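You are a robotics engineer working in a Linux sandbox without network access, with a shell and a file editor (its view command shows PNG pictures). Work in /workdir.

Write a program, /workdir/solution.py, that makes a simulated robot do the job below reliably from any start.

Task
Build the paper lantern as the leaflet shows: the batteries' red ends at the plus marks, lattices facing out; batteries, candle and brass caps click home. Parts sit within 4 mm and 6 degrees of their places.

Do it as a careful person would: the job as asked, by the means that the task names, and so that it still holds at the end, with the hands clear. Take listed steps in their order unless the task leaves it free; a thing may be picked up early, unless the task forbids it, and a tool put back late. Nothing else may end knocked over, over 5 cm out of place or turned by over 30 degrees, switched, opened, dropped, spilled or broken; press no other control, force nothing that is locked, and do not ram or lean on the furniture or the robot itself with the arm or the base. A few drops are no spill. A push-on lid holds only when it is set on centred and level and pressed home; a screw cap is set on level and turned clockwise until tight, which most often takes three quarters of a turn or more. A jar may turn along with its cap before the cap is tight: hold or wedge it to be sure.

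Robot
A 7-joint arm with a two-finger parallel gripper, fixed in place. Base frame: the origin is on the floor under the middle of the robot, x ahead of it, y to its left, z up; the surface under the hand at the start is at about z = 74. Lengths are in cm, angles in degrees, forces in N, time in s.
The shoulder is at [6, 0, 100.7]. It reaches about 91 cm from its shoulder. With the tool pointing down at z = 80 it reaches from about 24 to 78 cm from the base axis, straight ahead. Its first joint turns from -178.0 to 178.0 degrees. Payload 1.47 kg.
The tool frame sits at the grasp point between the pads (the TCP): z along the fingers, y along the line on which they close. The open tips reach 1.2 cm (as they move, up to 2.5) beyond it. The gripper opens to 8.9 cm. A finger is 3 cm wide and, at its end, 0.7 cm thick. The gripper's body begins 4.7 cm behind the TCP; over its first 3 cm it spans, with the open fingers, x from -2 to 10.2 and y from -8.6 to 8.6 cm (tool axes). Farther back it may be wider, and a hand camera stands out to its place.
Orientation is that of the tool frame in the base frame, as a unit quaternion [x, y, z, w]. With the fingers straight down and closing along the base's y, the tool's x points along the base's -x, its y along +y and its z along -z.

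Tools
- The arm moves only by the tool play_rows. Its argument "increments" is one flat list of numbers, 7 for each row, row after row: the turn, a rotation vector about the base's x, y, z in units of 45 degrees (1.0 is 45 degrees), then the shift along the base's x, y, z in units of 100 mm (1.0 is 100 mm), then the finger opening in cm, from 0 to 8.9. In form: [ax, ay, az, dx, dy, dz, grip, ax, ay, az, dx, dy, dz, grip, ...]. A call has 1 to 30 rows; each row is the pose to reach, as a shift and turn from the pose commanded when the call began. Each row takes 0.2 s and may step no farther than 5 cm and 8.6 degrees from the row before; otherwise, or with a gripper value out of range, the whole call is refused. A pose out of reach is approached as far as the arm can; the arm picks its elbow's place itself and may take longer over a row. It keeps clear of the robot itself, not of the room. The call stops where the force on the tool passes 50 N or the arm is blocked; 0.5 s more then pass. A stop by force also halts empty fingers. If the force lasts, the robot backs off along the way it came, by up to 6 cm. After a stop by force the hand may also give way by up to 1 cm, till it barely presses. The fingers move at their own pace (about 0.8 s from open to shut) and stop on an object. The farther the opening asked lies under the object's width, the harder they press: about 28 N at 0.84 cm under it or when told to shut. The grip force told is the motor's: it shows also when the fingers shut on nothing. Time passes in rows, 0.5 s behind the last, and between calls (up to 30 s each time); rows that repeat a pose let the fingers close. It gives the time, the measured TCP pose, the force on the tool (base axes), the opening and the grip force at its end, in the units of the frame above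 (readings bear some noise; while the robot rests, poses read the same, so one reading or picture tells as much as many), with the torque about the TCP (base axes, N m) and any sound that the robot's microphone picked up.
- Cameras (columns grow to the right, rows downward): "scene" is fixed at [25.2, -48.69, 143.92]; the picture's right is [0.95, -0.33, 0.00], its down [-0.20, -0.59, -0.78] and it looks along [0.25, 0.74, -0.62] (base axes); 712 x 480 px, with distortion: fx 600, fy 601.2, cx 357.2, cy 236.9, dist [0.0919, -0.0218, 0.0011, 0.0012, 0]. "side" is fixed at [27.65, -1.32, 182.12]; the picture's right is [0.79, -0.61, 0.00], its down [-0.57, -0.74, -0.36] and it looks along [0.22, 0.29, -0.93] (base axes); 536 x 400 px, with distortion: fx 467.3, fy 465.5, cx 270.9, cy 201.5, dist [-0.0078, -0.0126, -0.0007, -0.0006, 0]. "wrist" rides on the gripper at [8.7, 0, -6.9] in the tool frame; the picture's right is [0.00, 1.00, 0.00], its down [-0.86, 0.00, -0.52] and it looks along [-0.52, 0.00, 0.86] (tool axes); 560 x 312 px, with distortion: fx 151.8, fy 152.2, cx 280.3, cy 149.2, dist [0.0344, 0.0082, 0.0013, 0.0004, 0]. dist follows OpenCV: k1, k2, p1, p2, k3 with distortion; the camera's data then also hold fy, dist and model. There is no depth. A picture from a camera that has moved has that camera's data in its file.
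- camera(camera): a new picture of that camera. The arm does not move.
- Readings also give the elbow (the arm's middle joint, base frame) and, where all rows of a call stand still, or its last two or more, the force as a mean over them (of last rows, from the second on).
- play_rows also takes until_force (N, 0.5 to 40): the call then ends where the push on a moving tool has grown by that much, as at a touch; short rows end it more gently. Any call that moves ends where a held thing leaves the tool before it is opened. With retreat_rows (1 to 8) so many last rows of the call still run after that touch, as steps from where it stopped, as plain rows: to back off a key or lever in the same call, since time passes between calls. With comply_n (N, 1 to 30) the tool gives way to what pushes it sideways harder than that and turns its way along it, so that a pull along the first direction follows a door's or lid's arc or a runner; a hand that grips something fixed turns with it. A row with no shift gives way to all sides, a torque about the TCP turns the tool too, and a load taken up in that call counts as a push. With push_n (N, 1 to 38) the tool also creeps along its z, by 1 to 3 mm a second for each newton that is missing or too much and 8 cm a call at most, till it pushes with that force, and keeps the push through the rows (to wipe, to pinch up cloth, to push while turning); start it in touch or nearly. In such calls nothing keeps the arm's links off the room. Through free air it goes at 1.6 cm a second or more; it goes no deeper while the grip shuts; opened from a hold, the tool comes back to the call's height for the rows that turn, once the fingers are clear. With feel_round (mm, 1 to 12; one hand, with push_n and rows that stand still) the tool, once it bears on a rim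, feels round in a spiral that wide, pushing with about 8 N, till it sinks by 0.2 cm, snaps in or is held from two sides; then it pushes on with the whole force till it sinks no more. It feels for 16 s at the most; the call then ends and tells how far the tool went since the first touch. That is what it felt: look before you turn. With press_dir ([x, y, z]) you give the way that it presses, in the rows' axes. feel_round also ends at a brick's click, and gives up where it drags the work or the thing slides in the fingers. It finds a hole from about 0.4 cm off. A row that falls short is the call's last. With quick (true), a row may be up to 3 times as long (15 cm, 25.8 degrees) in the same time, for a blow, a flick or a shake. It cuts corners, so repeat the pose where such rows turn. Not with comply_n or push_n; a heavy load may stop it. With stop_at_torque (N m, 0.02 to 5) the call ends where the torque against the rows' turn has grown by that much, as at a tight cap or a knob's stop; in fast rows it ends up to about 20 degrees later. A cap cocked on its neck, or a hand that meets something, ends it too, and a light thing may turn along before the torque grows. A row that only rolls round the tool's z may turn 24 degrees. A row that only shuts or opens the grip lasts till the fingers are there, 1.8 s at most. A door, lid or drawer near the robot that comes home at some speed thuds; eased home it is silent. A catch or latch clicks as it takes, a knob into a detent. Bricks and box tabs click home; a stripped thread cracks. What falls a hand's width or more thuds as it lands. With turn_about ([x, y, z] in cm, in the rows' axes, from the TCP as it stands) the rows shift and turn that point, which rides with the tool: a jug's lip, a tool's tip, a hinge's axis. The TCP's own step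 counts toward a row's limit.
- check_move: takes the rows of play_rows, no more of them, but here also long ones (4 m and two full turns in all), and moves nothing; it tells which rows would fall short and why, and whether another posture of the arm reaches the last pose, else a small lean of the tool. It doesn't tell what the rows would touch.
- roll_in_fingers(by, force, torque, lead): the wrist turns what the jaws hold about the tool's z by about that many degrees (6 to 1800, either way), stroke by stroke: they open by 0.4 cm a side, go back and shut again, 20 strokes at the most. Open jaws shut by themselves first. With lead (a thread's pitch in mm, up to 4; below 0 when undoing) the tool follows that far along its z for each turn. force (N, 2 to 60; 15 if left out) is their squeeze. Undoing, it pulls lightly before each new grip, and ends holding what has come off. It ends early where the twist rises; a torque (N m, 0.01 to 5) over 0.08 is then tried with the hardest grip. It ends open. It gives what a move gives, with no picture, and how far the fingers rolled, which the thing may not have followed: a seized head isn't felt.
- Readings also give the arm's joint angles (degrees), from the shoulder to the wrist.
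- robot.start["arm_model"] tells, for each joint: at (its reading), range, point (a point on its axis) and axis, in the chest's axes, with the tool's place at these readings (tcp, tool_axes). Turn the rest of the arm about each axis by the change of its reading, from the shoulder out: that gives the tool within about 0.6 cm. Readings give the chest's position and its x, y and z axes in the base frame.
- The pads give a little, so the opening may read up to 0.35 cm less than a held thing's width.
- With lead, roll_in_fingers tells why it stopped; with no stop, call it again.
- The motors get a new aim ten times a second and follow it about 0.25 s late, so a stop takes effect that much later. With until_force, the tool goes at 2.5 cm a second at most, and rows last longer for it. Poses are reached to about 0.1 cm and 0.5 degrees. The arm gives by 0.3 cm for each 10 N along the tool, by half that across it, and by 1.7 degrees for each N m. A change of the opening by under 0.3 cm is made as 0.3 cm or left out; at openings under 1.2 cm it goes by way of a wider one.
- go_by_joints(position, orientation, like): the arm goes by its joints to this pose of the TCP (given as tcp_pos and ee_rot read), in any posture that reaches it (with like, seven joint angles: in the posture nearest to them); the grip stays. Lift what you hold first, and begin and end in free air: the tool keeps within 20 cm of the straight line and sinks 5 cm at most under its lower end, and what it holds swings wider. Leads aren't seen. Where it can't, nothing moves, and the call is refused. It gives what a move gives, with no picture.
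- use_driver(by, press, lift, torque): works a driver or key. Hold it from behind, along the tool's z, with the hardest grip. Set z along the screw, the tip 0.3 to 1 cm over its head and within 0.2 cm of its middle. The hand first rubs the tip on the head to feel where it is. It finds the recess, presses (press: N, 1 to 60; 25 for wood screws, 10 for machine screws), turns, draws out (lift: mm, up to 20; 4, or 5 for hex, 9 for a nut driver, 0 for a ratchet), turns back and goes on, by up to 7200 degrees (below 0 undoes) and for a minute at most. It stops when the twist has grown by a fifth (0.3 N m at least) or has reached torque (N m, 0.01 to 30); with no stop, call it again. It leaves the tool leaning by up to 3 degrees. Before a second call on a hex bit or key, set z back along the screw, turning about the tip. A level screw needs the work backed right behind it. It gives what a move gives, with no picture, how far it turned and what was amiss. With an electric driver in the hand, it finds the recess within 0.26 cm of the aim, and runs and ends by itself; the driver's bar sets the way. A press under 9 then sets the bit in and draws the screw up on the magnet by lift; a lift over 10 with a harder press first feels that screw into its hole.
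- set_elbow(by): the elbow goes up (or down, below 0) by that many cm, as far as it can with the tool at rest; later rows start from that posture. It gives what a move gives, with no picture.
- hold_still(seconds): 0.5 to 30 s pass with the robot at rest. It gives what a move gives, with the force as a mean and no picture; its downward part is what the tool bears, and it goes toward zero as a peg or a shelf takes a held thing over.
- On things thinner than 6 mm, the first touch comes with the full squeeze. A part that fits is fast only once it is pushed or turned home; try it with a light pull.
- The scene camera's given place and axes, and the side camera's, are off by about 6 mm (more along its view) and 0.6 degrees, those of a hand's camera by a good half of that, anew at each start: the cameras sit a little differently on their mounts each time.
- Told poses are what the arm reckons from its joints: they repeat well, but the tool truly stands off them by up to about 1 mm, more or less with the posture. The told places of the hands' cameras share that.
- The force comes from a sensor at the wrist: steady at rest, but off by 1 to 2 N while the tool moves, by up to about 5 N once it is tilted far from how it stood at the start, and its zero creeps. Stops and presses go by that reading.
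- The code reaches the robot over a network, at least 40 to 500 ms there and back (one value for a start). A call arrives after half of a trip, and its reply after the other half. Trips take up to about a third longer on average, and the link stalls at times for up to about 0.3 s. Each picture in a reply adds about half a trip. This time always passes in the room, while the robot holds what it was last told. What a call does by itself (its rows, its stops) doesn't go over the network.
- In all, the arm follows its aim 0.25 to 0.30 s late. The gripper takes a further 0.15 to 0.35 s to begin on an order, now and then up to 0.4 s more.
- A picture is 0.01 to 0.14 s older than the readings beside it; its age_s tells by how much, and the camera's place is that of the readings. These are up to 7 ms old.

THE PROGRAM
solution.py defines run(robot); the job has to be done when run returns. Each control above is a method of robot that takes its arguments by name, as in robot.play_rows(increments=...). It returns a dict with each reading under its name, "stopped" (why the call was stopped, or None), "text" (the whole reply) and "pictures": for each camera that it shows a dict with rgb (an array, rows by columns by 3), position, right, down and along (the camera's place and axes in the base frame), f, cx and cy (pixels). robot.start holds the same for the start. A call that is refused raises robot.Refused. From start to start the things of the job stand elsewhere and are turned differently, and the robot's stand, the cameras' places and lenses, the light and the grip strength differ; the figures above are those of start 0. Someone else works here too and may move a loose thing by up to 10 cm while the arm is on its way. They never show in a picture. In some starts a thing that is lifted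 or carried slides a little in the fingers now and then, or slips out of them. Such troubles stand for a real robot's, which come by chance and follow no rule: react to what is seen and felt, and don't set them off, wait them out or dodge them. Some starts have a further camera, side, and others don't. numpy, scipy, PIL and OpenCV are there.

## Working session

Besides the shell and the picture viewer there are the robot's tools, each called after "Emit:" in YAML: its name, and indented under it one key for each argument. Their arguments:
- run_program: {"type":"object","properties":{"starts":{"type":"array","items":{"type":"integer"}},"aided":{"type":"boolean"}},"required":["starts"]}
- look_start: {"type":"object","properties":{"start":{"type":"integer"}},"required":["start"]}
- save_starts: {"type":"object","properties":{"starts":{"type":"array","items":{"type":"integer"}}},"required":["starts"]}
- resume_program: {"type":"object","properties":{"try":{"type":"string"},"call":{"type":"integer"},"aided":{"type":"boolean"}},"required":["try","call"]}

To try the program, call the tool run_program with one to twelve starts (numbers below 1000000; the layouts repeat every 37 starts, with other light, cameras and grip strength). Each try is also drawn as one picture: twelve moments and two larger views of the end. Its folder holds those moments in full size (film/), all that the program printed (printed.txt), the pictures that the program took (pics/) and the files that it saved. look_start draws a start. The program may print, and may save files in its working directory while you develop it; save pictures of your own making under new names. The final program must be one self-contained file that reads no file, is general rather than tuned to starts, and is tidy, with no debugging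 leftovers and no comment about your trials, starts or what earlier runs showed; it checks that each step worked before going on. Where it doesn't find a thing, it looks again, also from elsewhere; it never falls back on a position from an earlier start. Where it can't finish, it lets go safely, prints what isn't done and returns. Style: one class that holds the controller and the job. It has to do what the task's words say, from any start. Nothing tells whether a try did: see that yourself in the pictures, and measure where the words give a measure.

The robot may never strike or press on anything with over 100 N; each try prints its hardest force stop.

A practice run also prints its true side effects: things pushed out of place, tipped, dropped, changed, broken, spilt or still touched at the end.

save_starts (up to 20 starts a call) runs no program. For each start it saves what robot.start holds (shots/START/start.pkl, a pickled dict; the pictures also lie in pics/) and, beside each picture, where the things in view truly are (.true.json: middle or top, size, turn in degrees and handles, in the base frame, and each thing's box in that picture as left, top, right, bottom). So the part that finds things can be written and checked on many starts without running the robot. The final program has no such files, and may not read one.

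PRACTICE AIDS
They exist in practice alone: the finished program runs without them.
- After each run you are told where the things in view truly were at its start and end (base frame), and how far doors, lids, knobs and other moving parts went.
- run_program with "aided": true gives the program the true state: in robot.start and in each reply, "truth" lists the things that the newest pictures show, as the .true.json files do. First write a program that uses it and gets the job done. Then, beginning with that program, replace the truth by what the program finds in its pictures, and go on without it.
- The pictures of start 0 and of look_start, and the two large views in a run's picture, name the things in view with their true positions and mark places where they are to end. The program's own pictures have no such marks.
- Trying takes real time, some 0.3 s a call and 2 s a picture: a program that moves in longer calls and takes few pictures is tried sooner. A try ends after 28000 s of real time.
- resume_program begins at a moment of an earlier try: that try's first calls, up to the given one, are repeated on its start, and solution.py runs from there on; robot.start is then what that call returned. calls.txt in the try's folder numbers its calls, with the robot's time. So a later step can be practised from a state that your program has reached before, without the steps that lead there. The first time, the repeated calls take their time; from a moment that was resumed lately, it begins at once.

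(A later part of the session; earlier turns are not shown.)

View /workdir/v/t1.png

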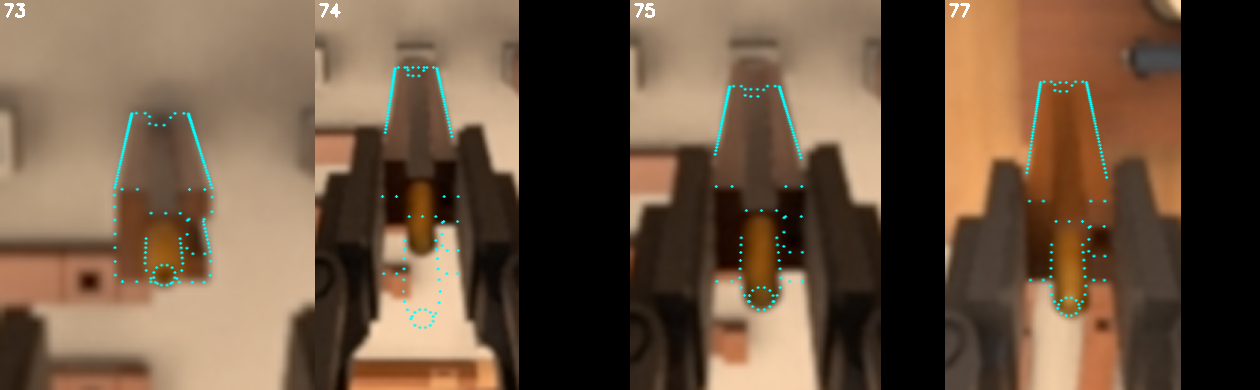

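```bash
cd /workdir && ls && wc -l src/*
```

```text
build.py
dev
pics
runs
shots
solution.py
src
start0
tl.py
v
  200 src/a_geom.py
  243 src/b_model.py
  198 src/c_fit.py
  176 src/d_find.py
  361 src/e_plan.py
  520 src/m_builder.py
 1698 total
```

```bash
cd /workdir && cat src/a_geom.py src/b_model.py
```

```text
"""Builds the paper lantern.

Lengths are in cm, angles in degrees and forces in N. A pose is a 4 x 4 matrix.
Every part has a model made of convex solids. The models are fitted to the edges
in the pictures, and they keep the hand clear of everything that has been seen.
"""
import itertools
import re
from types import SimpleNamespace

import cv2
import numpy as np
from scipy.spatial import ConvexHull, cKDTree
from scipy.spatial.transform import Rotation

X, Y, Z = np.eye(3)


# ---------------------------------------------------------------- poses

def unit(v):
    v = np.asarray(v, float)
    return v / np.maximum(np.linalg.norm(v, axis=-1, keepdims=True), 1e-12)


def pose(rotation=None, place=(0, 0, 0)):
    T = np.eye(4)
    if rotation is not None:
        T[:3, :3] = rotation
    T[:3, 3] = place
    return T


def shift(x=0.0, y=0.0, z=0.0):
    return pose(None, (x, y, z))


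def turn(axis, angle):
    return pose(Rotation.from_rotvec(unit(axis) * np.radians(angle)).as_matrix())


def moved(T, by):
    return shift(*by) @ T


def nudge(v):
    """The pose given by a shift and a rotation vector in degrees."""
    return pose(Rotation.from_rotvec(np.radians(v[3:])).as_matrix(), v[:3])


def inverse(T):
    return pose(T[:3, :3].T, -T[:3, :3].T @ T[:3, 3])


def apply(T, points):
    return np.asarray(points, float) @ T[:3, :3].T + T[:3, 3]


def rotation_between(A, B):
    """The rotation vector, in degrees and base axes, that leads from A to B."""
    return np.degrees(Rotation.from_matrix(B[:3, :3] @ A[:3, :3].T).as_rotvec())


def apart(A, B):
    """The distance and the angle between two poses."""
    return np.linalg.norm(A[:3, 3] - B[:3, 3]), np.linalg.norm(rotation_between(A, B))


def blend(A, B, share):
    T = nudge(np.r_[0, 0, 0, share * rotation_between(A, B)]) @ A
    T[:3, 3] = A[:3, 3] + share * (B[:3, 3] - A[:3, 3])
    return T


def bearing(v):
    return np.degrees(np.arctan2(v[1], v[0]))


def angle_between(a, b):
    return np.degrees(np.arccos(np.clip(unit(a) @ unit(b), -1, 1)))


def wrap(angle):
    return (angle + 180) % 360 - 180


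def flat(x, y, z, yaw):
    return shift(x, y, z) @ turn(Z, yaw)


def hand_pose(place, heading, pitch=0.0):
    """Fingers down with the camera towards the heading; pitch swings the fingers that way."""
    return flat(*place, heading) @ turn(X, 180) @ turn(Y, pitch)


# ---------------------------------------------------------------- shapes

def along_edge(a, b, spacing):
    count = max(1, round(np.linalg.norm(b - a) / spacing))
    return a + (np.arange(count)[:, None] + 0.5) / count * (b - a)


def solid(corners):
    """A convex solid: its planes, its edges with the normals on either side, and points on them."""
    corners = np.unique(np.round(np.asarray(corners, float), 6), axis=0)
    hull = ConvexHull(corners)
    edges = []
    for face, others in enumerate(hull.neighbors):
        for k, other in enumerate(others):
            n1, n2 = hull.equations[face, :3], hull.equations[other, :3]
            if other > face and n1 @ n2 < 0.99999:
                edges.append((*corners[np.delete(hull.simplices[face], k)], n1, n2))
    _, distinct = np.unique(np.round(hull.equations, 3) + 0.0, axis=0, return_index=True)
    middle = (corners.min(0) + corners.max(0)) / 2
    corners = corners[hull.vertices]
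    return SimpleNamespace(corners=corners, planes=hull.equations[distinct], edges=edges, middle=middle,
                           radius=np.linalg.norm(corners - middle, axis=1).max(),
                           skin=np.vstack([corners] + [along_edge(a, b, 0.5) for a, b, _, _ in edges]))


def block(xs, ys, zs):
    """A box; a single number stands for that much to either side."""
    spans = [(-s, s) if np.isscalar(s) else s for s in (xs, ys, zs)]
    return solid(list(itertools.product(*spans)))


def ring(radius, z, count=24):
    a = np.arange(count) * 2 * np.pi / count
    return np.c_[radius * np.cos(a), radius * np.sin(a), np.full(count, z)]


def lathe(profile, count=24):
    """A round solid about z, from pairs of radius and height."""
    return solid(np.vstack([ring(r, z, count) for r, z in profile]))


def placed(T, body):
    return solid(apply(T, body.corners))


def loop(points, normal):
    """A closed line drawn on a face."""
    points = np.asarray(points, float)
    return [(a, b, normal, normal) for a, b in zip(points, np.roll(points, -1, 0))]


def square(x, y, z, half):
    return [(x - half, y - half, z), (x + half, y - half, z), (x + half, y + half, z), (x - half, y + half, z)]


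def depth_in(body, points):
    """How far points lie inside a solid; below zero outside."""
    return -(points @ body.planes[:, :3].T + body.planes[:, 3]).max(-1)


def shape(name, solids, marks=(), plain=(), spacing=0.3, **traits):
    """A model, with points spread along the edges that its solids leave in the open.

    marks are further edges; plain solids take up room but have no edges worth looking for.
    """
    rows = []
    for owner, edges in [(body, body.edges) for body in solids] + [(None, marks)]:
        for a, b, n1, n2 in edges:
            points = along_edge(a, b, spacing)
            free = np.ones(len(points), bool)
            for body in solids:
                if owner is not None and body is not owner:
                    for n, m in ((n1, n2), (n2, n1)):
                        free &= depth_in(body, points + 0.01 * (n - unit(m - (m @ n) * n))) < 0
            sharp = owner is None or n1 @ n2 < 0.7
            rows += [np.r_[p, (b - a) / len(points), n1, n2, sharp] for p in points[free]]
    rows = np.array(rows)
    solids = [*solids, *plain]
    corners = np.vstack([body.corners for body in solids])
    middle = (corners.min(0) + corners.max(0)) / 2
    return SimpleNamespace(name=name, solids=solids, corners=corners, middle=middle,
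                           radius=np.linalg.norm(corners - middle, axis=1).max(),
                           points=rows[:, :3], steps=rows[:, 3:6], n1=rows[:, 6:9], n2=rows[:, 9:12],
                           sharp=rows[:, 12] > 0, **traits)


def blocked(solids, eye, points, grow=0.0):
    """Which points the solids hide from the eye; all in the solids' frame."""
    rays = points - eye
    lengths = np.linalg.norm(rays, axis=1)
    rays = rays / lengths[:, None]
    hidden = np.zeros(len(points), bool)
    for body in solids:
        to = body.middle - eye
        near = np.flatnonzero((to @ to - (rays @ to) ** 2 < (body.radius + 2 * abs(grow)) ** 2) & ~hidden)
        if len(near):
            rate = rays[near] @ body.planes[:, :3].T
            rate[np.abs(rate) < 1e-9] = 1e-9
            t = (grow - body.planes[:, :3] @ eye - body.planes[:, 3]) / rate
            enter = np.where(rate < 0, t, 0).max(1)
            leave = np.minimum(np.where(rate > 0, t, np.inf).min(1), lengths[near])
            hidden[near] = enter < leave
    return hidden


# ---------------------------------------------------------------- the hand

CAMERA_PLACE = np.array([8.7, 0, -6.9])
SIGHT = unit([-0.38, 0, 0.92])
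WIDEST = 8.9
HAND_BODY = [
    solid([(sx * x, sy * y, z) for x, y, z in ((2.0, 4.8, -4.6), (2.3, 5.2, -5.5), (3.7, 5.0, -13))
           for sx in (-1, 1) for sy in (-1, 1)]),
    lathe([(5.0, -13), (5.0, -30)], 10),
    block((-5.5, -3), 2.2, (-13, -8.4))]
HAND_CAMERA = [
    solid([(x, y, z) for x, z in ((7.3, -7.6), (10.1, -5.9), (11.6, -8.5), (8.8, -10.2)) for y in (-1.6, 1.6)]),
    solid([(x, y, z) for x, z in ((8, -8.4), (9, -10), (3, -13.8), (3, -12)) for y in (-0.7, 0.7)])]
FINGER_CACHE = {}


def tip_reach(opening):
    """How far the finger tips stand beyond the TCP."""
    return np.sqrt(5.5 ** 2 - ((opening - 1.8) / 2) ** 2) - 3


def hand_solids(opening):
    """Fingers, links and body in the tool frame."""
    opening = round(opening * 20) / 20
    if opening not in FINGER_CACHE:
        y, z = opening / 2, tip_reach(opening)
        elbow_y, elbow_z = np.interp(opening, (0, 3.2, 6, 8.9), (5.1, 6.6, 7.7, 8.6)), z - 7.5
        outlines = [(1.5, [(y, z), (y + 0.7, z), (y + 0.7, z - 5), (y, z - 5)]),
                    (1.0, [(y + 0.7, z - 1.5), (y + 1.3, z - 1.5), (y + 1.3, z - 5), (y + 0.7, z - 5)]),
                    (1.6, [(y + 0.1, z - 5), (y + 1.6, z - 4.3), (elbow_y, elbow_z + 0.6),
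                           (elbow_y, elbow_z - 0.8), (3, -9.5)])]
        FINGER_CACHE[opening] = [solid([(x, side * y, z) for y, z in outline for x in (-half, half)])
                                 for half, outline in outlines for side in (-1, 1)] + HAND_BODY
    return FINGER_CACHE[opening]


# ---------------------------------------------------------------- the parts
#
# Traits of a model:
#   colours: (material, points) that tell it from other things and from itself turned round
#   plan:    (material, x span, y span, weight), how it looks from above at the height plan_z
#   lies:    the ways in which it rests on the ground under that plan
#   twins:   the turns about its z that leave it the same

ROUND = 24
TABLE = 74.0
MAT_TOP = TABLE + 0.8
CORNERS = [(6, 6), (-6, 6), (-6, -6), (6, -6)]


def spots(xs, ys, zs):
    return np.array(list(itertools.product(xs, ys, zs)), float)


def framed(material, x, y, rim):
    """The plan of a rectangle of some material with none of it round about."""
    return [(material, (-x, x), (-y, y), 1)] + [
        (material, *spans, -0.25) for side in (-1, 1)
        for spans in ((sorted((side * (x + rim), side * (x + 2 * rim))), (-y, y)),
                      ((-x, x), sorted((side * (y + rim), side * (y + 2 * rim)))))]


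def turned(lies, step):
    return [turn(Z, yaw) @ T for T in lies for yaw in range(0, 360, step)]


def mat_shape(name, holders, colours):
    """The origin lies in the top face; the holders are towards +y."""
    return shape(name, [block(14.4, 16.4, (-0.8, 0))], plain=holders, spacing=1.0, colours=colours,
                 plan=framed("pale", 14, 16, 1.2), plan_z=0.8, lies=turned([shift(z=0.8)], 90), twins=1)


def post_mat_shape():
    holders = [block((x - 1.3, x + 1.3), (4.9, 7.5), (0, 2)) for x in POST_ROW]
    cradles = [block((7.4, 12.6), (y - 0.4, y + 0.4), (0, 0.4)) for y in (-8.5, -13.5)]
    clips = [block((x - 0.3, x + 0.3), (y + side - 0.15, y + side + 0.15), (0, 1.15))
             for x in (8.1, 11.9) for y in (-8.5, -13.5) for side in (-0.88, 0.88)]
    return mat_shape("mat of the posts", holders + cradles + clips, [("timber", spots(POST_ROW, [6.2], [4, 7, 10]))])


def panel_mat_shape():
    racks = [block((x - 6.2, x + 6.2), (y - 0.9, y + 0.9), (0, 1.4)) for x in (-7.2, 7.2) for y in (0.5, 7.5)]
    return mat_shape("mat of the panels", racks, [("pink", spots([4.5, 7.2, 9.9], [0.5, 7.5], [4, 8]))])


def leaflet_shape():
    """The origin lies in the lower edge; the board leans back towards +y."""
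    board = solid([(x, y + back, z) for x in (-20.5, 20.5) for y, z in ((0, 0), (14.5, 25.1)) for back in (0, 0.3)])
    plan = [("grey", (-20, 20), (0.3, 6), 1), ("table", (-20, 20), (0.3, 6), -0.5), ("grey", (-20, 20), (-3, -0.5), -0.6),
            ("grey", (-24, -21.5), (-1, 0.5), -0.2), ("grey", (21.5, 24), (-1, 0.5), -0.2)]
    return shape("leaflet", [board], spacing=1.5, colours=[("grey", spots(range(-18, 19, 6), [0.4], [0.7]))],
                 plan=plan, plan_z=0, lies=[np.eye(4)], twins=1,
                 room=[solid([(x, y, z) for x in (-23, 23) for y, z in ((-2, 0), (13, 27), (19, 27), (19, 0))])])


def plinth_shape():
    """The origin lies in the top face; the plus marks are towards +x."""
    solids = [block(8, 8, (-2.8, 0)), lathe([(2.0, 0), (2.0, 0.7)])]
    marks = [edge for x, y in CORNERS for edge in loop(square(x, y, 0, 0.625), Z)] + loop(ring(1.6, 0.7), Z)
    for y in (-3.4, 3.4):
        solids.append(block(2.6, (y - 0.4, y + 0.4), (0, 0.4)))
        solids += [block(sorted((side * 2.62, side * 2.9)), (y - 0.5, y + 0.5), (0, 1.15)) for side in (-1, 1)]
        solids += [block((x - 0.28, x + 0.28), sorted((y + side * 0.75, y + side * 1.01)), (0, 1.15))
                   for x in (-1.9, 1.9) for side in (-1, 1)]
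    colours = [("wood", spots([-5, 5], [-1, 1], [0])), ("wood", spots([-2, 2], [-6, 6], [0])),
               ("pink", spots([3.3, 3.7], [-3.4, 3.4], [0.1]))]
    return shape("plinth", solids, marks, colours=colours, plan=framed("wood", 7.5, 7.5, 1.5), plan_z=2.8,
                 lies=turned([shift(z=2.8)], 90), twins=1)


def post_shape():
    """The origin lies in the shoulder; the grooves face +x and +y."""
    body, rim, floor = (0, 12), 0.375, 0.5
    tenon = solid(square(0, 0, 0, 0.58) + square(0, 0, -1.7, 0.58) + square(0, 0, -1.85, 0.43))
    solids = [block((-1, floor), (-1, floor), body), block((floor, 1), (-1, -rim), body),
              block((-1, -rim), (floor, 1), body), block((rim, 1), (rim, 1), body),
              lathe([(0.35, 12), (0.35, 13.9), (0.2, 14.4)], 12), tenon]
    lies = [shift(-5.1, 0, 1) @ turn(Y, 90) @ turn(Z, roll) for roll in range(0, 360, 90)]
    return shape("post", solids, plan=framed("wood", 6.5, 0.8, 0.7), plan_z=1.5, lies=turned(lies, 180),
                 colours=[("timber", spots([0], [0], [2, 4, 6, 8, 10])), ("brass", spots([0], [0], [13.2, 13.8]))],
                 twins=1)


def panel_shape(name, paper):
    """The origin lies in the lower edge; the lattice faces -y."""
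    window = [(-4.45, 1), (4.45, 1), (4.45, 10.8), (-4.45, 10.8)]
    marks = [edge for side in (-1, 1) for edge in loop([(x, side * 0.3, z) for x, z in window], side * Y)]
    lies = [shift(z=0.3) @ turn(X, side) @ shift(z=-5.9) for side in (-90, 90)]
    plan = [(paper, (-4, 4), (-4.5, 4.5), 0.5), ("wood", (-5.4, 5.4), (5, 5.8), 0.25),
            ("wood", (-5.4, 5.4), (-5.8, -5), 0.25)]
    return shape(name, [block(5.45, 0.3, (0, 11.8))], marks, plan=plan, plan_z=0.6, lies=turned(lies, 180),
                 colours=[("timber", spots([-4, -2, 0, 2, 4], [0], [11.4]))],
                 twins=1)


def rail_shape():
    """The origin is the middle; the notches face +z."""
    solids = [block(8.4, 1, (-0.6, 0)), block(4.95, 1, (0, 0.6)),
              block((-8.4, -7.05), 1, (0, 0.6)), block((7.05, 8.4), 1, (0, 0.6))]
    marks = [edge for x in (-6, 6) for z, normal in ((0, Z), (-0.6, -Z)) for edge in loop(square(x, 0, z, 0.43), normal)]
    lies = [shift(z=0.6 + 0.4 * abs(np.sin(np.radians(roll)))) @ turn(X, roll) for roll in range(0, 360, 30)]
    return shape("rail", solids, marks, colours=[("wood", spots([-7.7, -4, -2, 0, 2, 4, 7.7], [0], [0]))],
                 plan=framed("wood", 8, 0.7, 0.8), plan_z=1.2, lies=lies, twins=2)


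def roof_shape():
    """The origin lies in the plug's lower face."""
    def outline(z):
        return [(a * p, b * q, z) for p, q in ((5.6, 4.0), (4.0, 5.6)) for a in (-1, 1) for b in (-1, 1)]
    solids = [solid(square(0, 0, 0, 4.7) + square(0, 0, 0.2, 4.9) + square(0, 0, 0.6, 4.9)),
              solid(outline(0.6) + outline(0.9) + square(0, 0, 2.2, 0.9)),
              lathe([(0.88, 2.2), (0.88, 4.2), (0.5, 4.6)], 16)]
    return shape("roof", solids, plan=framed("dark", 5, 5, 1), plan_z=1,
                 lies=[np.eye(4)] + turned([shift(z=0.1) @ turn(X, 7)], 90),
                 colours=[("dark", spots([-3.5, 3.5], [-3.5, 3.5], [1.2])), ("brass", spots([0], [0], [3.2]))],
                 twins=4)


def battery_shape():
    """The origin is the middle; the red end is towards +z."""
    plan = [("red", (1.1, 2.2), (-0.4, 0.4), 0.6), ("dark", (-2.2, 0.5), (-0.4, 0.4), 0.4)]
    return shape("battery", [lathe([(0.7, -2.5), (0.7, 2.4)], 20)], spacing=0.2, plan=plan, plan_z=0.7,
                 colours=[("red", spots([0], [0], [1.5, 1.9])), ("dark", spots([0], [0], [-1.8, -0.8, 0]))],
                 lies=[shift(z=0.7 + abs(tilt) / 30) @ turn(Y, 90 + tilt) for tilt in (0, -14, 14)], twins=ROUND)


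def candle_shape():
    """The origin lies in the base."""
    solids = [lathe([(1.5, 0), (1.5, 4.25)]), lathe([(0.3, 4.25), (0.44, 4.9), (0.3, 5.7), (0.1, 6.2)], 10)]
    return shape("candle", solids, plan=[("cream", (-1.6, 1.6), (-1.2, 1.2), 1)], plan_z=2,
                 colours=[("cream", spots([-0.7, 0.7], [-0.7, 0.7], [1, 2.5])), ("flame", spots([0], [0], [5.1, 5.5]))],
                 lies=[np.eye(4)] + turned([shift(-2.1, 0, 1.5) @ turn(Y, 90)], 45), twins=ROUND)


def cap_shape():
    """The origin lies in the open end."""
    return shape("cap", [lathe([(0.82, 0), (0.82, 1.2), (0.65, 1.55), (0.3, 1.8)], 20)], spacing=0.15,
                 plan=[("brass", (-0.5, 0.5), (-0.5, 0.5), 1)], plan_z=0.85,
                 colours=[("brass", spots([-0.3, 0.3], [-0.3, 0.3], [0.5, 1.1]))],
                 lies=[np.eye(4)] + turned([shift(-0.85, 0, 0.82) @ turn(Y, 90)], 45), twins=ROUND)


POST_ROW = (-9.5, -3, 3.5, 10)
POST_MAT, PANEL_MAT, LEAFLET = post_mat_shape(), panel_mat_shape(), leaflet_shape()
PLINTH, POST, RAIL, ROOF = plinth_shape(), post_shape(), rail_shape(), roof_shape()
CREAM_PANEL, RED_PANEL = panel_shape("cream panel", "cream"), panel_shape("red panel", "red")
BATTERY, CANDLE, CAP = battery_shape(), candle_shape(), cap_shape()
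RACKED = {
    "mat of the posts": [(POST, shift(x, 6.2, 2)) for x in POST_ROW],
    "mat of the panels": [(model, shift(x, y)) for model, x in ((CREAM_PANEL, -7.2), (RED_PANEL, 7.2))
                          for y in (0.5, 7.5)]}
STOCK = [(POST_MAT, 1), (PANEL_MAT, 1), (LEAFLET, 1), (PLINTH, 1), (ROOF, 1), (RAIL, 4), (CANDLE, 1), (BATTERY, 2),
         (CAP, 4), (POST, 4), (CREAM_PANEL, 2), (RED_PANEL, 2)]


def leaflet_steps():
    """The seats, step by step as the leaflet shows them."""
    def sides(yaws, T):
        return [turn(Z, yaw) @ shift(y=-6) @ T for yaw in yaws]
    steps = [("batteries", BATTERY, [shift(0, y, 1.1) @ turn(Y, 90) for y in (-3.4, 3.4)], 0.75),
             ("candle", CANDLE, [np.eye(4)], 0.7),
             ("posts", POST, sides((0, 90, 180, 270), shift(x=-6)), 1.85),
             ("cream panels", CREAM_PANEL, sides((0, 180), np.eye(4)), 12),
             ("red panels", RED_PANEL, sides((90, 270), np.eye(4)), 12),
             ("lower rails", RAIL, sides((0, 180), shift(z=12.6)), 2.4),
             ("upper rails", RAIL, sides((90, 270), shift(z=12.6) @ turn(X, 180)), 1.8),
             ("brass caps", CAP, [shift(x, y, 13.2) for x, y in CORNERS], 1.2),
             ("roof", ROOF, [shift(z=12.6)], 0.6)]
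    return [(name, [SimpleNamespace(key=(name, k), model=model, pose=T, entry=entry, part=None)
                    for k, T in enumerate(poses)]) for name, model, poses, entry in steps]


def way(axes, width, anchor, depth, contacts, least, cost=0.0):
    """A way to take a part: the fingers close along one of the axes (any across z if there are none).

    The anchor is best held that deep behind the tips; at least so many contacts must lie on the pads.
    A way with a cost only serves to move the part to where it can be taken better.
    """
    return SimpleNamespace(axes=axes, width=width, anchor=np.array(anchor, float), depth=depth,
                           contacts=contacts, least=least, cost=cost)


def on_axis(low, high):
    return spots([0], [0], np.arange(low, high + 0.01, 0.1))


TOP_FRAME = way([Y], 0.6, (0, 0, 11.3), 1.1, spots(np.arange(-5, 5.1, 0.25), [0], [11, 11.5]), 14)
WAYS = {
    "battery": [way(None, 1.4, (0, 0, 0), 0.4, on_axis(-2.3, 2.3), 9),
                way([Z], 5, (0, 0, 0), 0.45, spots([-0.1, 0.1], [-0.1, 0.1], [0]), 4, 1.0)],
    "candle": [way(None, 3, (0, 0, 2.6), 1.0, on_axis(0.2, 4.1), 14)],
    "post": [way([X, Y], 2, (0, 0, 10.5), 1.4, on_axis(7, 11.8), 18)],
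    "cream panel": [TOP_FRAME], "red panel": [TOP_FRAME],
    "rail": [way([Y], 2, (0, 0, 0), 0.35, spots(np.arange(-4.5, 4.6, 0.25), [0], [-0.4, 0, 0.4]), 9)]
    + [way([turn(X, roll)[:3, 1]], 2.25, (0, 0, 0), 0.5, spots(np.arange(-4.5, 4.6, 0.25), [0], [0]), 9, 1.0)
       for roll in (-22, -11, 11, 22)],
    "cap": [way(None, 1.64, (0, 0, 0.7), 0.5, on_axis(0.1, 1.2), 7),
            way([Z], 1.8, (0, 0, 0.9), 0.55, spots([-0.15, 0.15], [-0.15, 0.15], [0.9]), 4, 1.5)],
    "roof": [way(None, 1.76, (0, 0, 3.4), 0.9, on_axis(2.4, 4.2), 11)]}
LIFT = {"post": 2.8}
RIGHTS_ITSELF = {"cap": 24, "candle": 10, "rail": 12, "battery": 16}
SIDES = {"battery": [True], "candle": [False, True], "cap": [False, True], "post": [True], "rail": [False], "roof": [False]}
PRESSING = {"battery": (0.7, 0), "candle": (4.25, 1.8), "cap": (1.8, 0)}
```

```bash
cd /workdir && cat src/c_fit.py src/d_find.py
```

```text
# ---------------------------------------------------------------- pictures

def ramp(value, none, full):
    return np.clip((value - none) / (full - none), 0, 1)


def materials(rgb):
    """How much each pixel looks like each material, whatever the light and the camera's cast."""
    log = np.log(cv2.GaussianBlur(rgb, (0, 0), 0.7) + 8)
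    red, yellow, light = log[..., 0] - log[..., 1], log[..., 1] - log[..., 2], log.mean(2)
    upper = np.s_[:len(rgb) * 55 // 100:2, ::2]
    bright, tint = light[upper] > np.percentile(light[upper], 90) - 0.6, (red + yellow)[upper]
    grey, board = bright & (tint < 0.62), bright & (tint > 0.8)
    white = [np.clip(np.median(c[upper][grey]), usual - 0.05, usual + 0.05) if grey.sum() > 300 else usual
             for c, usual in ((red, 0.18), (yellow, 0.23))]
    red, yellow = red - white[0], yellow - white[1]
    light = light - np.median(light[upper][board if board.sum() > 300 else bright])
    tint, woody = red + yellow, red - 0.75 * yellow - 0.06 * light
    return dict(
        grey=ramp(tint, 0.38, 0.22) * ramp(light, -1.2, -0.8), pale=ramp(tint, 0.38, 0.22) * ramp(light, -0.4, -0.2),
        table=ramp(tint, 0.3, 0.4) * ramp(woody, 0.1, 0.06) * ramp(light, -0.6, -0.4),
        wood=ramp(woody, 0.05, 0.1) * ramp(woody, 0.5, 0.4) * ramp(red, 0.1, 0.2),
        timber=ramp(red, 0.1, 0.25) * ramp(light, 0.1, -0.2),
        red=ramp(red - yellow, 0.3, 0.5), pink=ramp(red - yellow, 0.22, 0.45),
        dark=ramp(tint, 0.15, 0) * ramp(light, 0, -0.2),
        brass=ramp(yellow - red, 0.2, 0.4), flame=ramp(yellow - red, 0.08, 0.2) * ramp(yellow, 0.15, 0.3),
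        cream=ramp(yellow, 0.02, 0.06) * ramp(yellow, 0.26, 0.18) * ramp(red, 0.15, 0.09) * ramp(light, 0, 0.3))


def make_view(picture, tool, opening):
    """A picture of the hand's camera, with all that is needed to measure in it."""
    axes = np.c_[picture["right"], picture["down"], picture["along"]]
    rgb = np.asarray(picture["rgb"])[..., :3].astype(np.float32)
    return SimpleNamespace(
        smooth=cv2.GaussianBlur(rgb, (0, 0), 0.5), tool=tool, opening=opening,
        materials={name: np.uint8(255 * share) for name, share in materials(rgb).items()},
        told=pose(Rotation.from_matrix(axes).as_matrix(), picture["position"]), fix=np.eye(4),
        focal=np.array([picture["f"], picture.get("fy", picture["f"])], float),
        centre=np.array([picture["cx"], picture["cy"]], float),
        dist=np.array(picture.get("dist", np.zeros(5)), float), size=np.array(rgb.shape[1::-1]))


def camera_of(view):
    return view.told @ view.fix


def to_pixels(view, local):
    """Pixels of points given in the camera's frame; points out of sight go far outside."""
    depth = np.maximum(local[..., 2], 1e-3)
    x, y = local[..., 0] / depth, local[..., 1] / depth
    k1, k2, p1, p2, k3 = view.dist
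    r2 = x * x + y * y
    limit = 1.5 * ((view.size / 2 / view.focal) ** 2).sum()
    near = np.minimum(r2, limit)
    gain = 1 + near * (k1 + near * (k2 + near * k3))
    inside = r2 < limit
    u = x * gain + inside * (2 * p1 * x * y + p2 * (r2 + 2 * x * x))
    v = y * gain + inside * (p1 * (r2 + 2 * y * y) + 2 * p2 * x * y)
    return np.clip(np.stack([u, v], -1) * view.focal + view.centre, -3000, 3000)


def project(view, points):
    return to_pixels(view, apply(inverse(camera_of(view)), points))


def in_frame(view, pixels, margin=2):
    return ((pixels > margin) & (pixels < view.size - 1 - margin)).all(-1)


def sample(image, pixels):
    grid = np.ascontiguousarray(pixels, np.float32)
    table = grid.reshape(-1, grid.shape[-2], 2)
    values = cv2.remap(image, table, None, cv2.INTER_LINEAR, borderMode=cv2.BORDER_REPLICATE)
    return values.reshape(grid.shape[:-1] + image.shape[2:])


def hidden_from(eye, points, screens):
    """Which points lie behind any of the screens, given as (solids, pose)."""
    hidden = np.zeros(len(points), bool)
    ends = points + 0.25 * unit(eye - points)
    for solids, T in screens:
        back = inverse(T)
        hidden |= blocked(solids, apply(back, eye), apply(back, ends), 0.06)
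    return hidden


def screens_for(view, model, T, others):
    """The hand and those of the other things that may stand between the camera and a model."""
    eye = camera_of(view)[:3, 3]
    to = apply(T, model.middle) - eye
    screens = [(hand_solids(view.opening), view.tool)]
    for other in others:
        at = apply(other.pose, other.model.middle) - eye
        share = np.clip(at @ to / (to @ to), 0, 1)
        if np.linalg.norm(at - share * to) < other.model.radius + model.radius:
            screens.append((other.model.solids, other.pose))
    return screens


def visible_edges(view, model, T, others=()):
    """The numbers of the model's edge points that the view should show."""
    camera = camera_of(view)[:3, 3]
    eye = apply(inverse(T), camera)
    look = unit(eye - model.points)
    f1, f2 = (look * model.n1).sum(1), (look * model.n2).sum(1)
    shown = np.flatnonzero((f1 * f2 < 0) | (model.sharp & (f1 > 0.08) & (f2 > 0.08)))
    shown = shown[in_frame(view, project(view, apply(T, model.points[shown])), 4)]
    if len(shown):
        shown = shown[~blocked(model.solids, eye, model.points[shown] + 0.05 * look[shown], -0.01)]
        shown = shown[~hidden_from(camera, apply(T, model.points[shown]), screens_for(view, model, T, others))]
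    return shown


CONTRAST = np.array([[0.3, 0.5, 0.2], [0.9, -0.9, 0], [0.3, 0.4, -0.7]], np.float32).T


def edge_search(view, pixels, along, reach):
    """Offsets across each expected edge to the likeliest real edge, and that edge's strength."""
    across = along[:, ::-1] * (1, -1)
    offsets = np.arange(-np.ceil(reach) - 1, np.ceil(reach) + 1.01, 0.5)
    line = pixels[:, None] + offsets[None, :, None] * across[:, None]
    profile = sum(sample(view.smooth, line + k * along[:, None]) for k in (-1, 0, 1)) / 3
    profile = (12 * np.sqrt(profile + 15)) @ CONTRAST
    slope = np.linalg.norm(profile[:, 2:] - profile[:, :-2], axis=2)
    before, at, after = slope[:, :-2], slope[:, 1:-1], slope[:, 2:]
    offsets = offsets[2:-2]
    merit = ((at >= before) & (at > after)) * at / (at + 4) * np.exp(-0.5 * (offsets / (0.7 * reach)) ** 2)
    rows, best = np.arange(len(pixels)), merit.argmax(1)
    before, at, after = before[rows, best], at[rows, best], after[rows, best]
    fine = 0.25 * (before - after) / np.minimum(before - 2 * at + after, -1e-6)
    return offsets[best] + np.clip(fine, -0.25, 0.25), np.where(merit[rows, best] > 0, at, 0), across


def edge_terms(view, model, T, shown, pivot, reach):
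    """Per edge point: its miss in pixels, its length, its clearness and how part and camera move it."""
    to_camera = inverse(camera_of(view))
    world = apply(T, model.points[shown])
    local = apply(to_camera, world)
    around = to_pixels(view, local[:, None] + 0.01 * np.eye(4, 3))
    pixels, lens = around[:, 3], (around[:, :3] - around[:, 3:]) / 0.01
    step = np.einsum("nji,nj->ni", lens, model.steps[shown] @ (to_camera @ T)[:3, :3].T)
    miss, strength, across = edge_search(view, pixels, unit(step), reach)
    pull = np.einsum("ni,nji->nj", across, lens)
    own = pull @ (to_camera @ pivot)[:3, :3]
    slopes = np.c_[own, np.radians(np.cross(apply(inverse(pivot), world), own)),
                   -pull, -np.radians(np.cross(local, pull))]
    return miss, np.minimum(np.linalg.norm(step, axis=1), 5), strength ** 2 / (strength ** 2 + 9), slopes


def fit(model, T, views, spread, others=(), reaches=(6, 4, 3, 2, 1.5, 1.5), pivot=None, camera_spread=None):
    """Moves a model until its edges lie on those in the views.

    spread says how far the pose may be off along and about the axes of the pivot.
    With camera_spread, the correction of the views' common camera is found too.
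    """
    free = 6 if camera_spread is None else 12
    prior = np.diag(1 / np.r_[spread, camera_spread if free == 12 else []] ** 2)
    pivot = T if pivot is None else pivot
    on_pivot, total, chosen = inverse(pivot) @ T, np.zeros(free), None
    for count, reach in enumerate(reaches):
        if count % 3 == 0:
            chosen = [(view, shown) for view in views for shown in [visible_edges(view, model, T, others)] if len(shown)]
        if not chosen:
            return SimpleNamespace(model=model, pose=T, score=0.0, seen=0.0, error=np.asarray(spread, float))
        miss, length, clear, J = map(np.concatenate, zip(
            *(edge_terms(view, model, T, shown, pivot, reach) for view, shown in chosen)))
        J, change = J[:, :free], np.zeros(free)
        for _ in range(4):
            weight = length * clear / (1 + ((miss - J @ change) / (0.3 * reach)) ** 2) ** 2 / reach ** 2
            normal = J.T @ (weight[:, None] * J) + prior
            change = np.linalg.solve(normal, J.T @ (weight * miss) - prior @ total)
        total += change
        pivot = pivot @ nudge(change[:6])
        T = pivot @ on_pivot
        if free == 12:
            fix = views[0].fix @ nudge(change[6:])
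            for view in views:
                view.fix = fix
    agree = clear * np.exp(-0.5 * ((miss - J @ change) / 0.6) ** 2)
    return SimpleNamespace(model=model, pose=T, score=(length * agree).sum() / length.sum(), seen=length.sum(),
                           error=np.sqrt(np.diag(np.linalg.inv(normal)))[:6])


def colour_match(model, T, views, others=()):
    """How well the views show the model's colours at this pose, from 0 to 1."""
    points = apply(T, np.vstack([group for _, group in model.colours]))
    owner = np.repeat(np.arange(len(model.colours)), [len(group) for _, group in model.colours])
    total, weight = np.full(len(model.colours), 0.004), np.full(len(model.colours), 0.01)
    for view in views:
        eye, pixels = camera_of(view)[:3, 3], project(view, points)
        shown = in_frame(view, pixels) & ~hidden_from(eye, points, screens_for(view, model, T, others))
        trust = shown * (20 / np.linalg.norm(points - eye, axis=1)) ** 2
        for k, (material, _) in enumerate(model.colours):
            total[k] += trust[owner == k] @ sample(view.materials[material], pixels[owner == k]) / 255
            weight[k] += trust[owner == k].sum()
    return (total / weight).mean()


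# ---------------------------------------------------------------- finding things

MAP_SCALE = 3
LOOSE, IN_RACK = (0.4, 0.4, 0.15, 4, 4, 6), (0.3, 0.3, 0.04, 1.5, 1.5, 2)
NUMBERS = itertools.count()


def thing(model, T, carrier=None):
    """Something on the table; one that sits in a carrier (a mat or the plinth) moves with it."""
    return SimpleNamespace(number=next(NUMBERS), model=model, pose=T, carrier=carrier,
                           lost=False, views=[], failures=0)


def middle_of(item):
    return apply(item.pose, item.model.middle)


def is_mat(item):
    return item.model.name in RACKED


def twin_near(model, T, reference):
    """The pose among those that look the same which is nearest to the reference."""
    R = T[:3, :3].T @ reference[:3, :3]
    roll = np.degrees(np.arctan2(R[1, 0] - R[0, 1], R[0, 0] + R[1, 1]))
    step = 360 / model.twins
    return T @ turn(Z, roll if model.twins == ROUND else step * round(roll / step))


def is_large(model):
    return model.radius > 11


def overlap(a, b):
    """Whether two things take up the same room."""
    cores = [(apply(inverse(q.pose) @ p.pose, np.vstack([group for _, group in p.model.colours])), q)
             for p, q in ((a, b), (b, a))]
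    return any(depth_in(body, points).max() > -0.1 for points, q in cores for body in q.model.solids)


def ground_height(points, things):
    """The height of the table, mat or plinth under each point."""
    points = np.atleast_2d(points)
    height = np.full(len(points), TABLE)
    for item in things:
        if is_mat(item) or item.model is PLINTH:
            local = apply(inverse(item.pose), np.c_[points[:, :2], np.full(len(points), item.pose[2, 3] - 0.4)])
            height = np.where(depth_in(item.model.solids[0], local) > 0, np.maximum(height, item.pose[2, 3]), height)
    return height


def uncovered(view, others):
    """A mask of the pixels that show neither the hand nor a known thing other than a mat."""
    mask = np.ones(view.smooth.shape[:2], np.uint8)
    screens = [(hand_solids(view.opening), view.tool)] + [(o.model.solids, o.pose) for o in others if not is_mat(o)]
    for solids, T in screens:
        to_camera = inverse(camera_of(view)) @ T
        for body in solids:
            local = apply(to_camera, body.skin)
            local = local[local[:, 2] > 0.5]
            if len(local) > 2:
                cv2.fillConvexPoly(mask, cv2.convexHull(np.round(to_pixels(view, local)).astype(np.int32)), 0)
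    return cv2.erode(mask, np.ones((3, 3))).astype(np.float32)


def map_points(centre, half, height):
    steps = np.arange(-half, half, 1 / MAP_SCALE)
    x, y = np.meshgrid(centre[0] + steps, centre[1] + steps)
    return np.dstack([x, y, np.broadcast_to(height, x.shape)])


def overhead(views, points, names, others):
    """Maps of some materials at a grid of points, drawn from all views that show them."""
    maps = {name: np.full(points.shape[:2], 0.002, np.float32) for name in names}
    weight = np.full(points.shape[:2], 0.01, np.float32)
    for view in views:
        local = apply(inverse(camera_of(view)), points).astype(np.float32)
        pixels = to_pixels(view, local)
        trust = in_frame(view, pixels) * sample(uncovered(view, others), pixels) * 900 / (local ** 2).sum(2)
        weight += trust
        for name in names:
            maps[name] += trust * sample(view.materials[name], pixels) / 255
    return {name: maps[name] / weight for name in names}


def table_outline(views, centre, half):
    """The corners of the table top, as far as the views show it."""
    points = map_points(centre, half, TABLE)
    maps = overhead(views, points, ("table", "pale"), [])
    top = cv2.morphologyEx((maps["table"] + maps["pale"] > 0.6).astype(np.uint8), cv2.MORPH_OPEN, np.ones((4, 4)))
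    count, labels, stats, _ = cv2.connectedComponentsWithStats(top)
    if count < 2:
        return None
    found = points[labels == 1 + stats[1:, cv2.CC_STAT_AREA].argmax()]
    return cv2.convexHull(found[:, :2].astype(np.float32))


def proposals(model, views, others, table, centre, half, count):
    """The places and turns on the table where the views look most like the model's plan."""
    points = map_points(centre, half, TABLE)
    ground = ground_height(points.reshape(-1, 3), others).reshape(points.shape[:2])
    points[..., 2] = (TABLE if is_large(model) else ground) + model.plan_z
    maps = overhead(views, points, {material for material, *_ in model.plan}, others)
    on_table = np.zeros(points.shape[:2], np.uint8)
    cv2.fillConvexPoly(on_table, np.round((table - points[0, 0, :2]) * MAP_SCALE).astype(np.int32), 1)
    possible = cv2.dilate(on_table, np.ones((7, 7))) * ((ground == TABLE) | (not is_large(model)))
    maps = {name: values * possible for name, values in maps.items()}
    size = max(np.hypot(np.abs(xs).max(), np.abs(ys).max()) for _, xs, ys, _ in model.plan)
    steps = np.arange(-np.ceil(size * MAP_SCALE), np.ceil(size * MAP_SCALE) + 1) / MAP_SCALE
    grid = np.dstack(np.meshgrid(steps, steps, 0))
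    best, best_yaw = np.full(on_table.shape, -1.0), np.zeros(on_table.shape)
    whole = 360 if model in (BATTERY, LEAFLET) else 180
    for yaw in np.linspace(0, whole, int(whole * min(size, 10) / 50) + 1, endpoint=False):
        x, y, _ = apply(turn(Z, -yaw), grid).transpose(2, 0, 1)
        kernels = dict.fromkeys(maps, 0)
        for material, xs, ys, weight in model.plan:
            inside = (x >= xs[0]) & (x <= xs[1]) & (y >= ys[0]) & (y <= ys[1])
            kernels[material] = kernels[material] + weight * inside / inside.sum()
        score = sum(cv2.filter2D(maps[name], -1, kernels[name], borderType=cv2.BORDER_CONSTANT) for name in maps)
        best_yaw[score > best] = yaw
        best = np.maximum(best, score)
    found = []
    while len(found) < count and best.max() > 0.3:
        at = np.unravel_index(best.argmax(), best.shape)
        found.append(flat(*points[at][:2], points[at][2] - model.plan_z, best_yaw[at]))
        best[np.linalg.norm(points[..., :2] - points[at][:2], axis=2) < max(1.5, min(size / 2.5, 8))] = -1
    return found


def judged(result, views, others):
    """Adds to a fit how well its colours agree, and its worth as a whole."""
    result.views, result.colour = views, colour_match(result.model, result.pose, views, others)
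    result.worth = result.score * (0.25 + 0.75 * result.colour)
    return result


def fit_resting(model, T, yaw, views, others, reaches):
    """Fits a thing that rests on the ground, level or leaning on something."""
    pivot = flat(*apply(T, model.middle), yaw)
    spread = (2, 2, 0.05, 0.2, 0.2, 5) if is_large(model) else (0.7, 0.7, 0.4, 12, 8, 15)
    result = fit(model, T, views, spread, others, reaches, pivot)
    result.yaw = yaw
    return judged(result, views, others)


def identify(model, plan, views, others):
    """The best fit among all the ways in which the model may rest under a plan's pose."""
    yaw = bearing(plan[:3, 0])
    reaches = (8, 6, 4, 3, 2) if is_large(model) else (5, 3, 2)
    tried = [fit_resting(model, plan @ lie, yaw, views, others, reaches) for lie in model.lies]
    tried = sorted(tried, key=lambda r: -r.worth)[:3]
    return max((fit_resting(model, r.pose, yaw, views, others, (3, 2, 1.5, 1.5)) for r in tried), key=lambda r: r.worth)


def search(model, views, others, table, centre, half, wanted):
    """Up to so many things of one model that the views show and that are not among the others."""
    found = []
    for plan in proposals(model, views, others, table, centre, half, wanted + 2):
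        near = sorted(views, key=lambda view: -len(visible_edges(view, model, plan @ model.lies[0], others))
                      / np.linalg.norm(camera_of(view)[:3, 3] - plan[:3, 3]))[:3]
        found.append(identify(model, plan, near, others))
    chosen = []
    for result in sorted(found, key=lambda r: -r.worth):
        distinct = not any(overlap(result, other) for other in chosen + list(others) if other.model is model)
        if distinct and result.score > 0.25 and result.colour > 0.35 and len(chosen) < wanted:
            chosen.append(result)
    return chosen


def plan_under(item, others):
    """The pose of the plan that belongs to a resting thing."""
    middle = middle_of(item)
    lengthwise = item.pose[:3, 2 if item.model.twins == ROUND or item.model is POST else 0]
    return flat(*middle[:2], ground_height(middle, others)[0], bearing(lengthwise))
```

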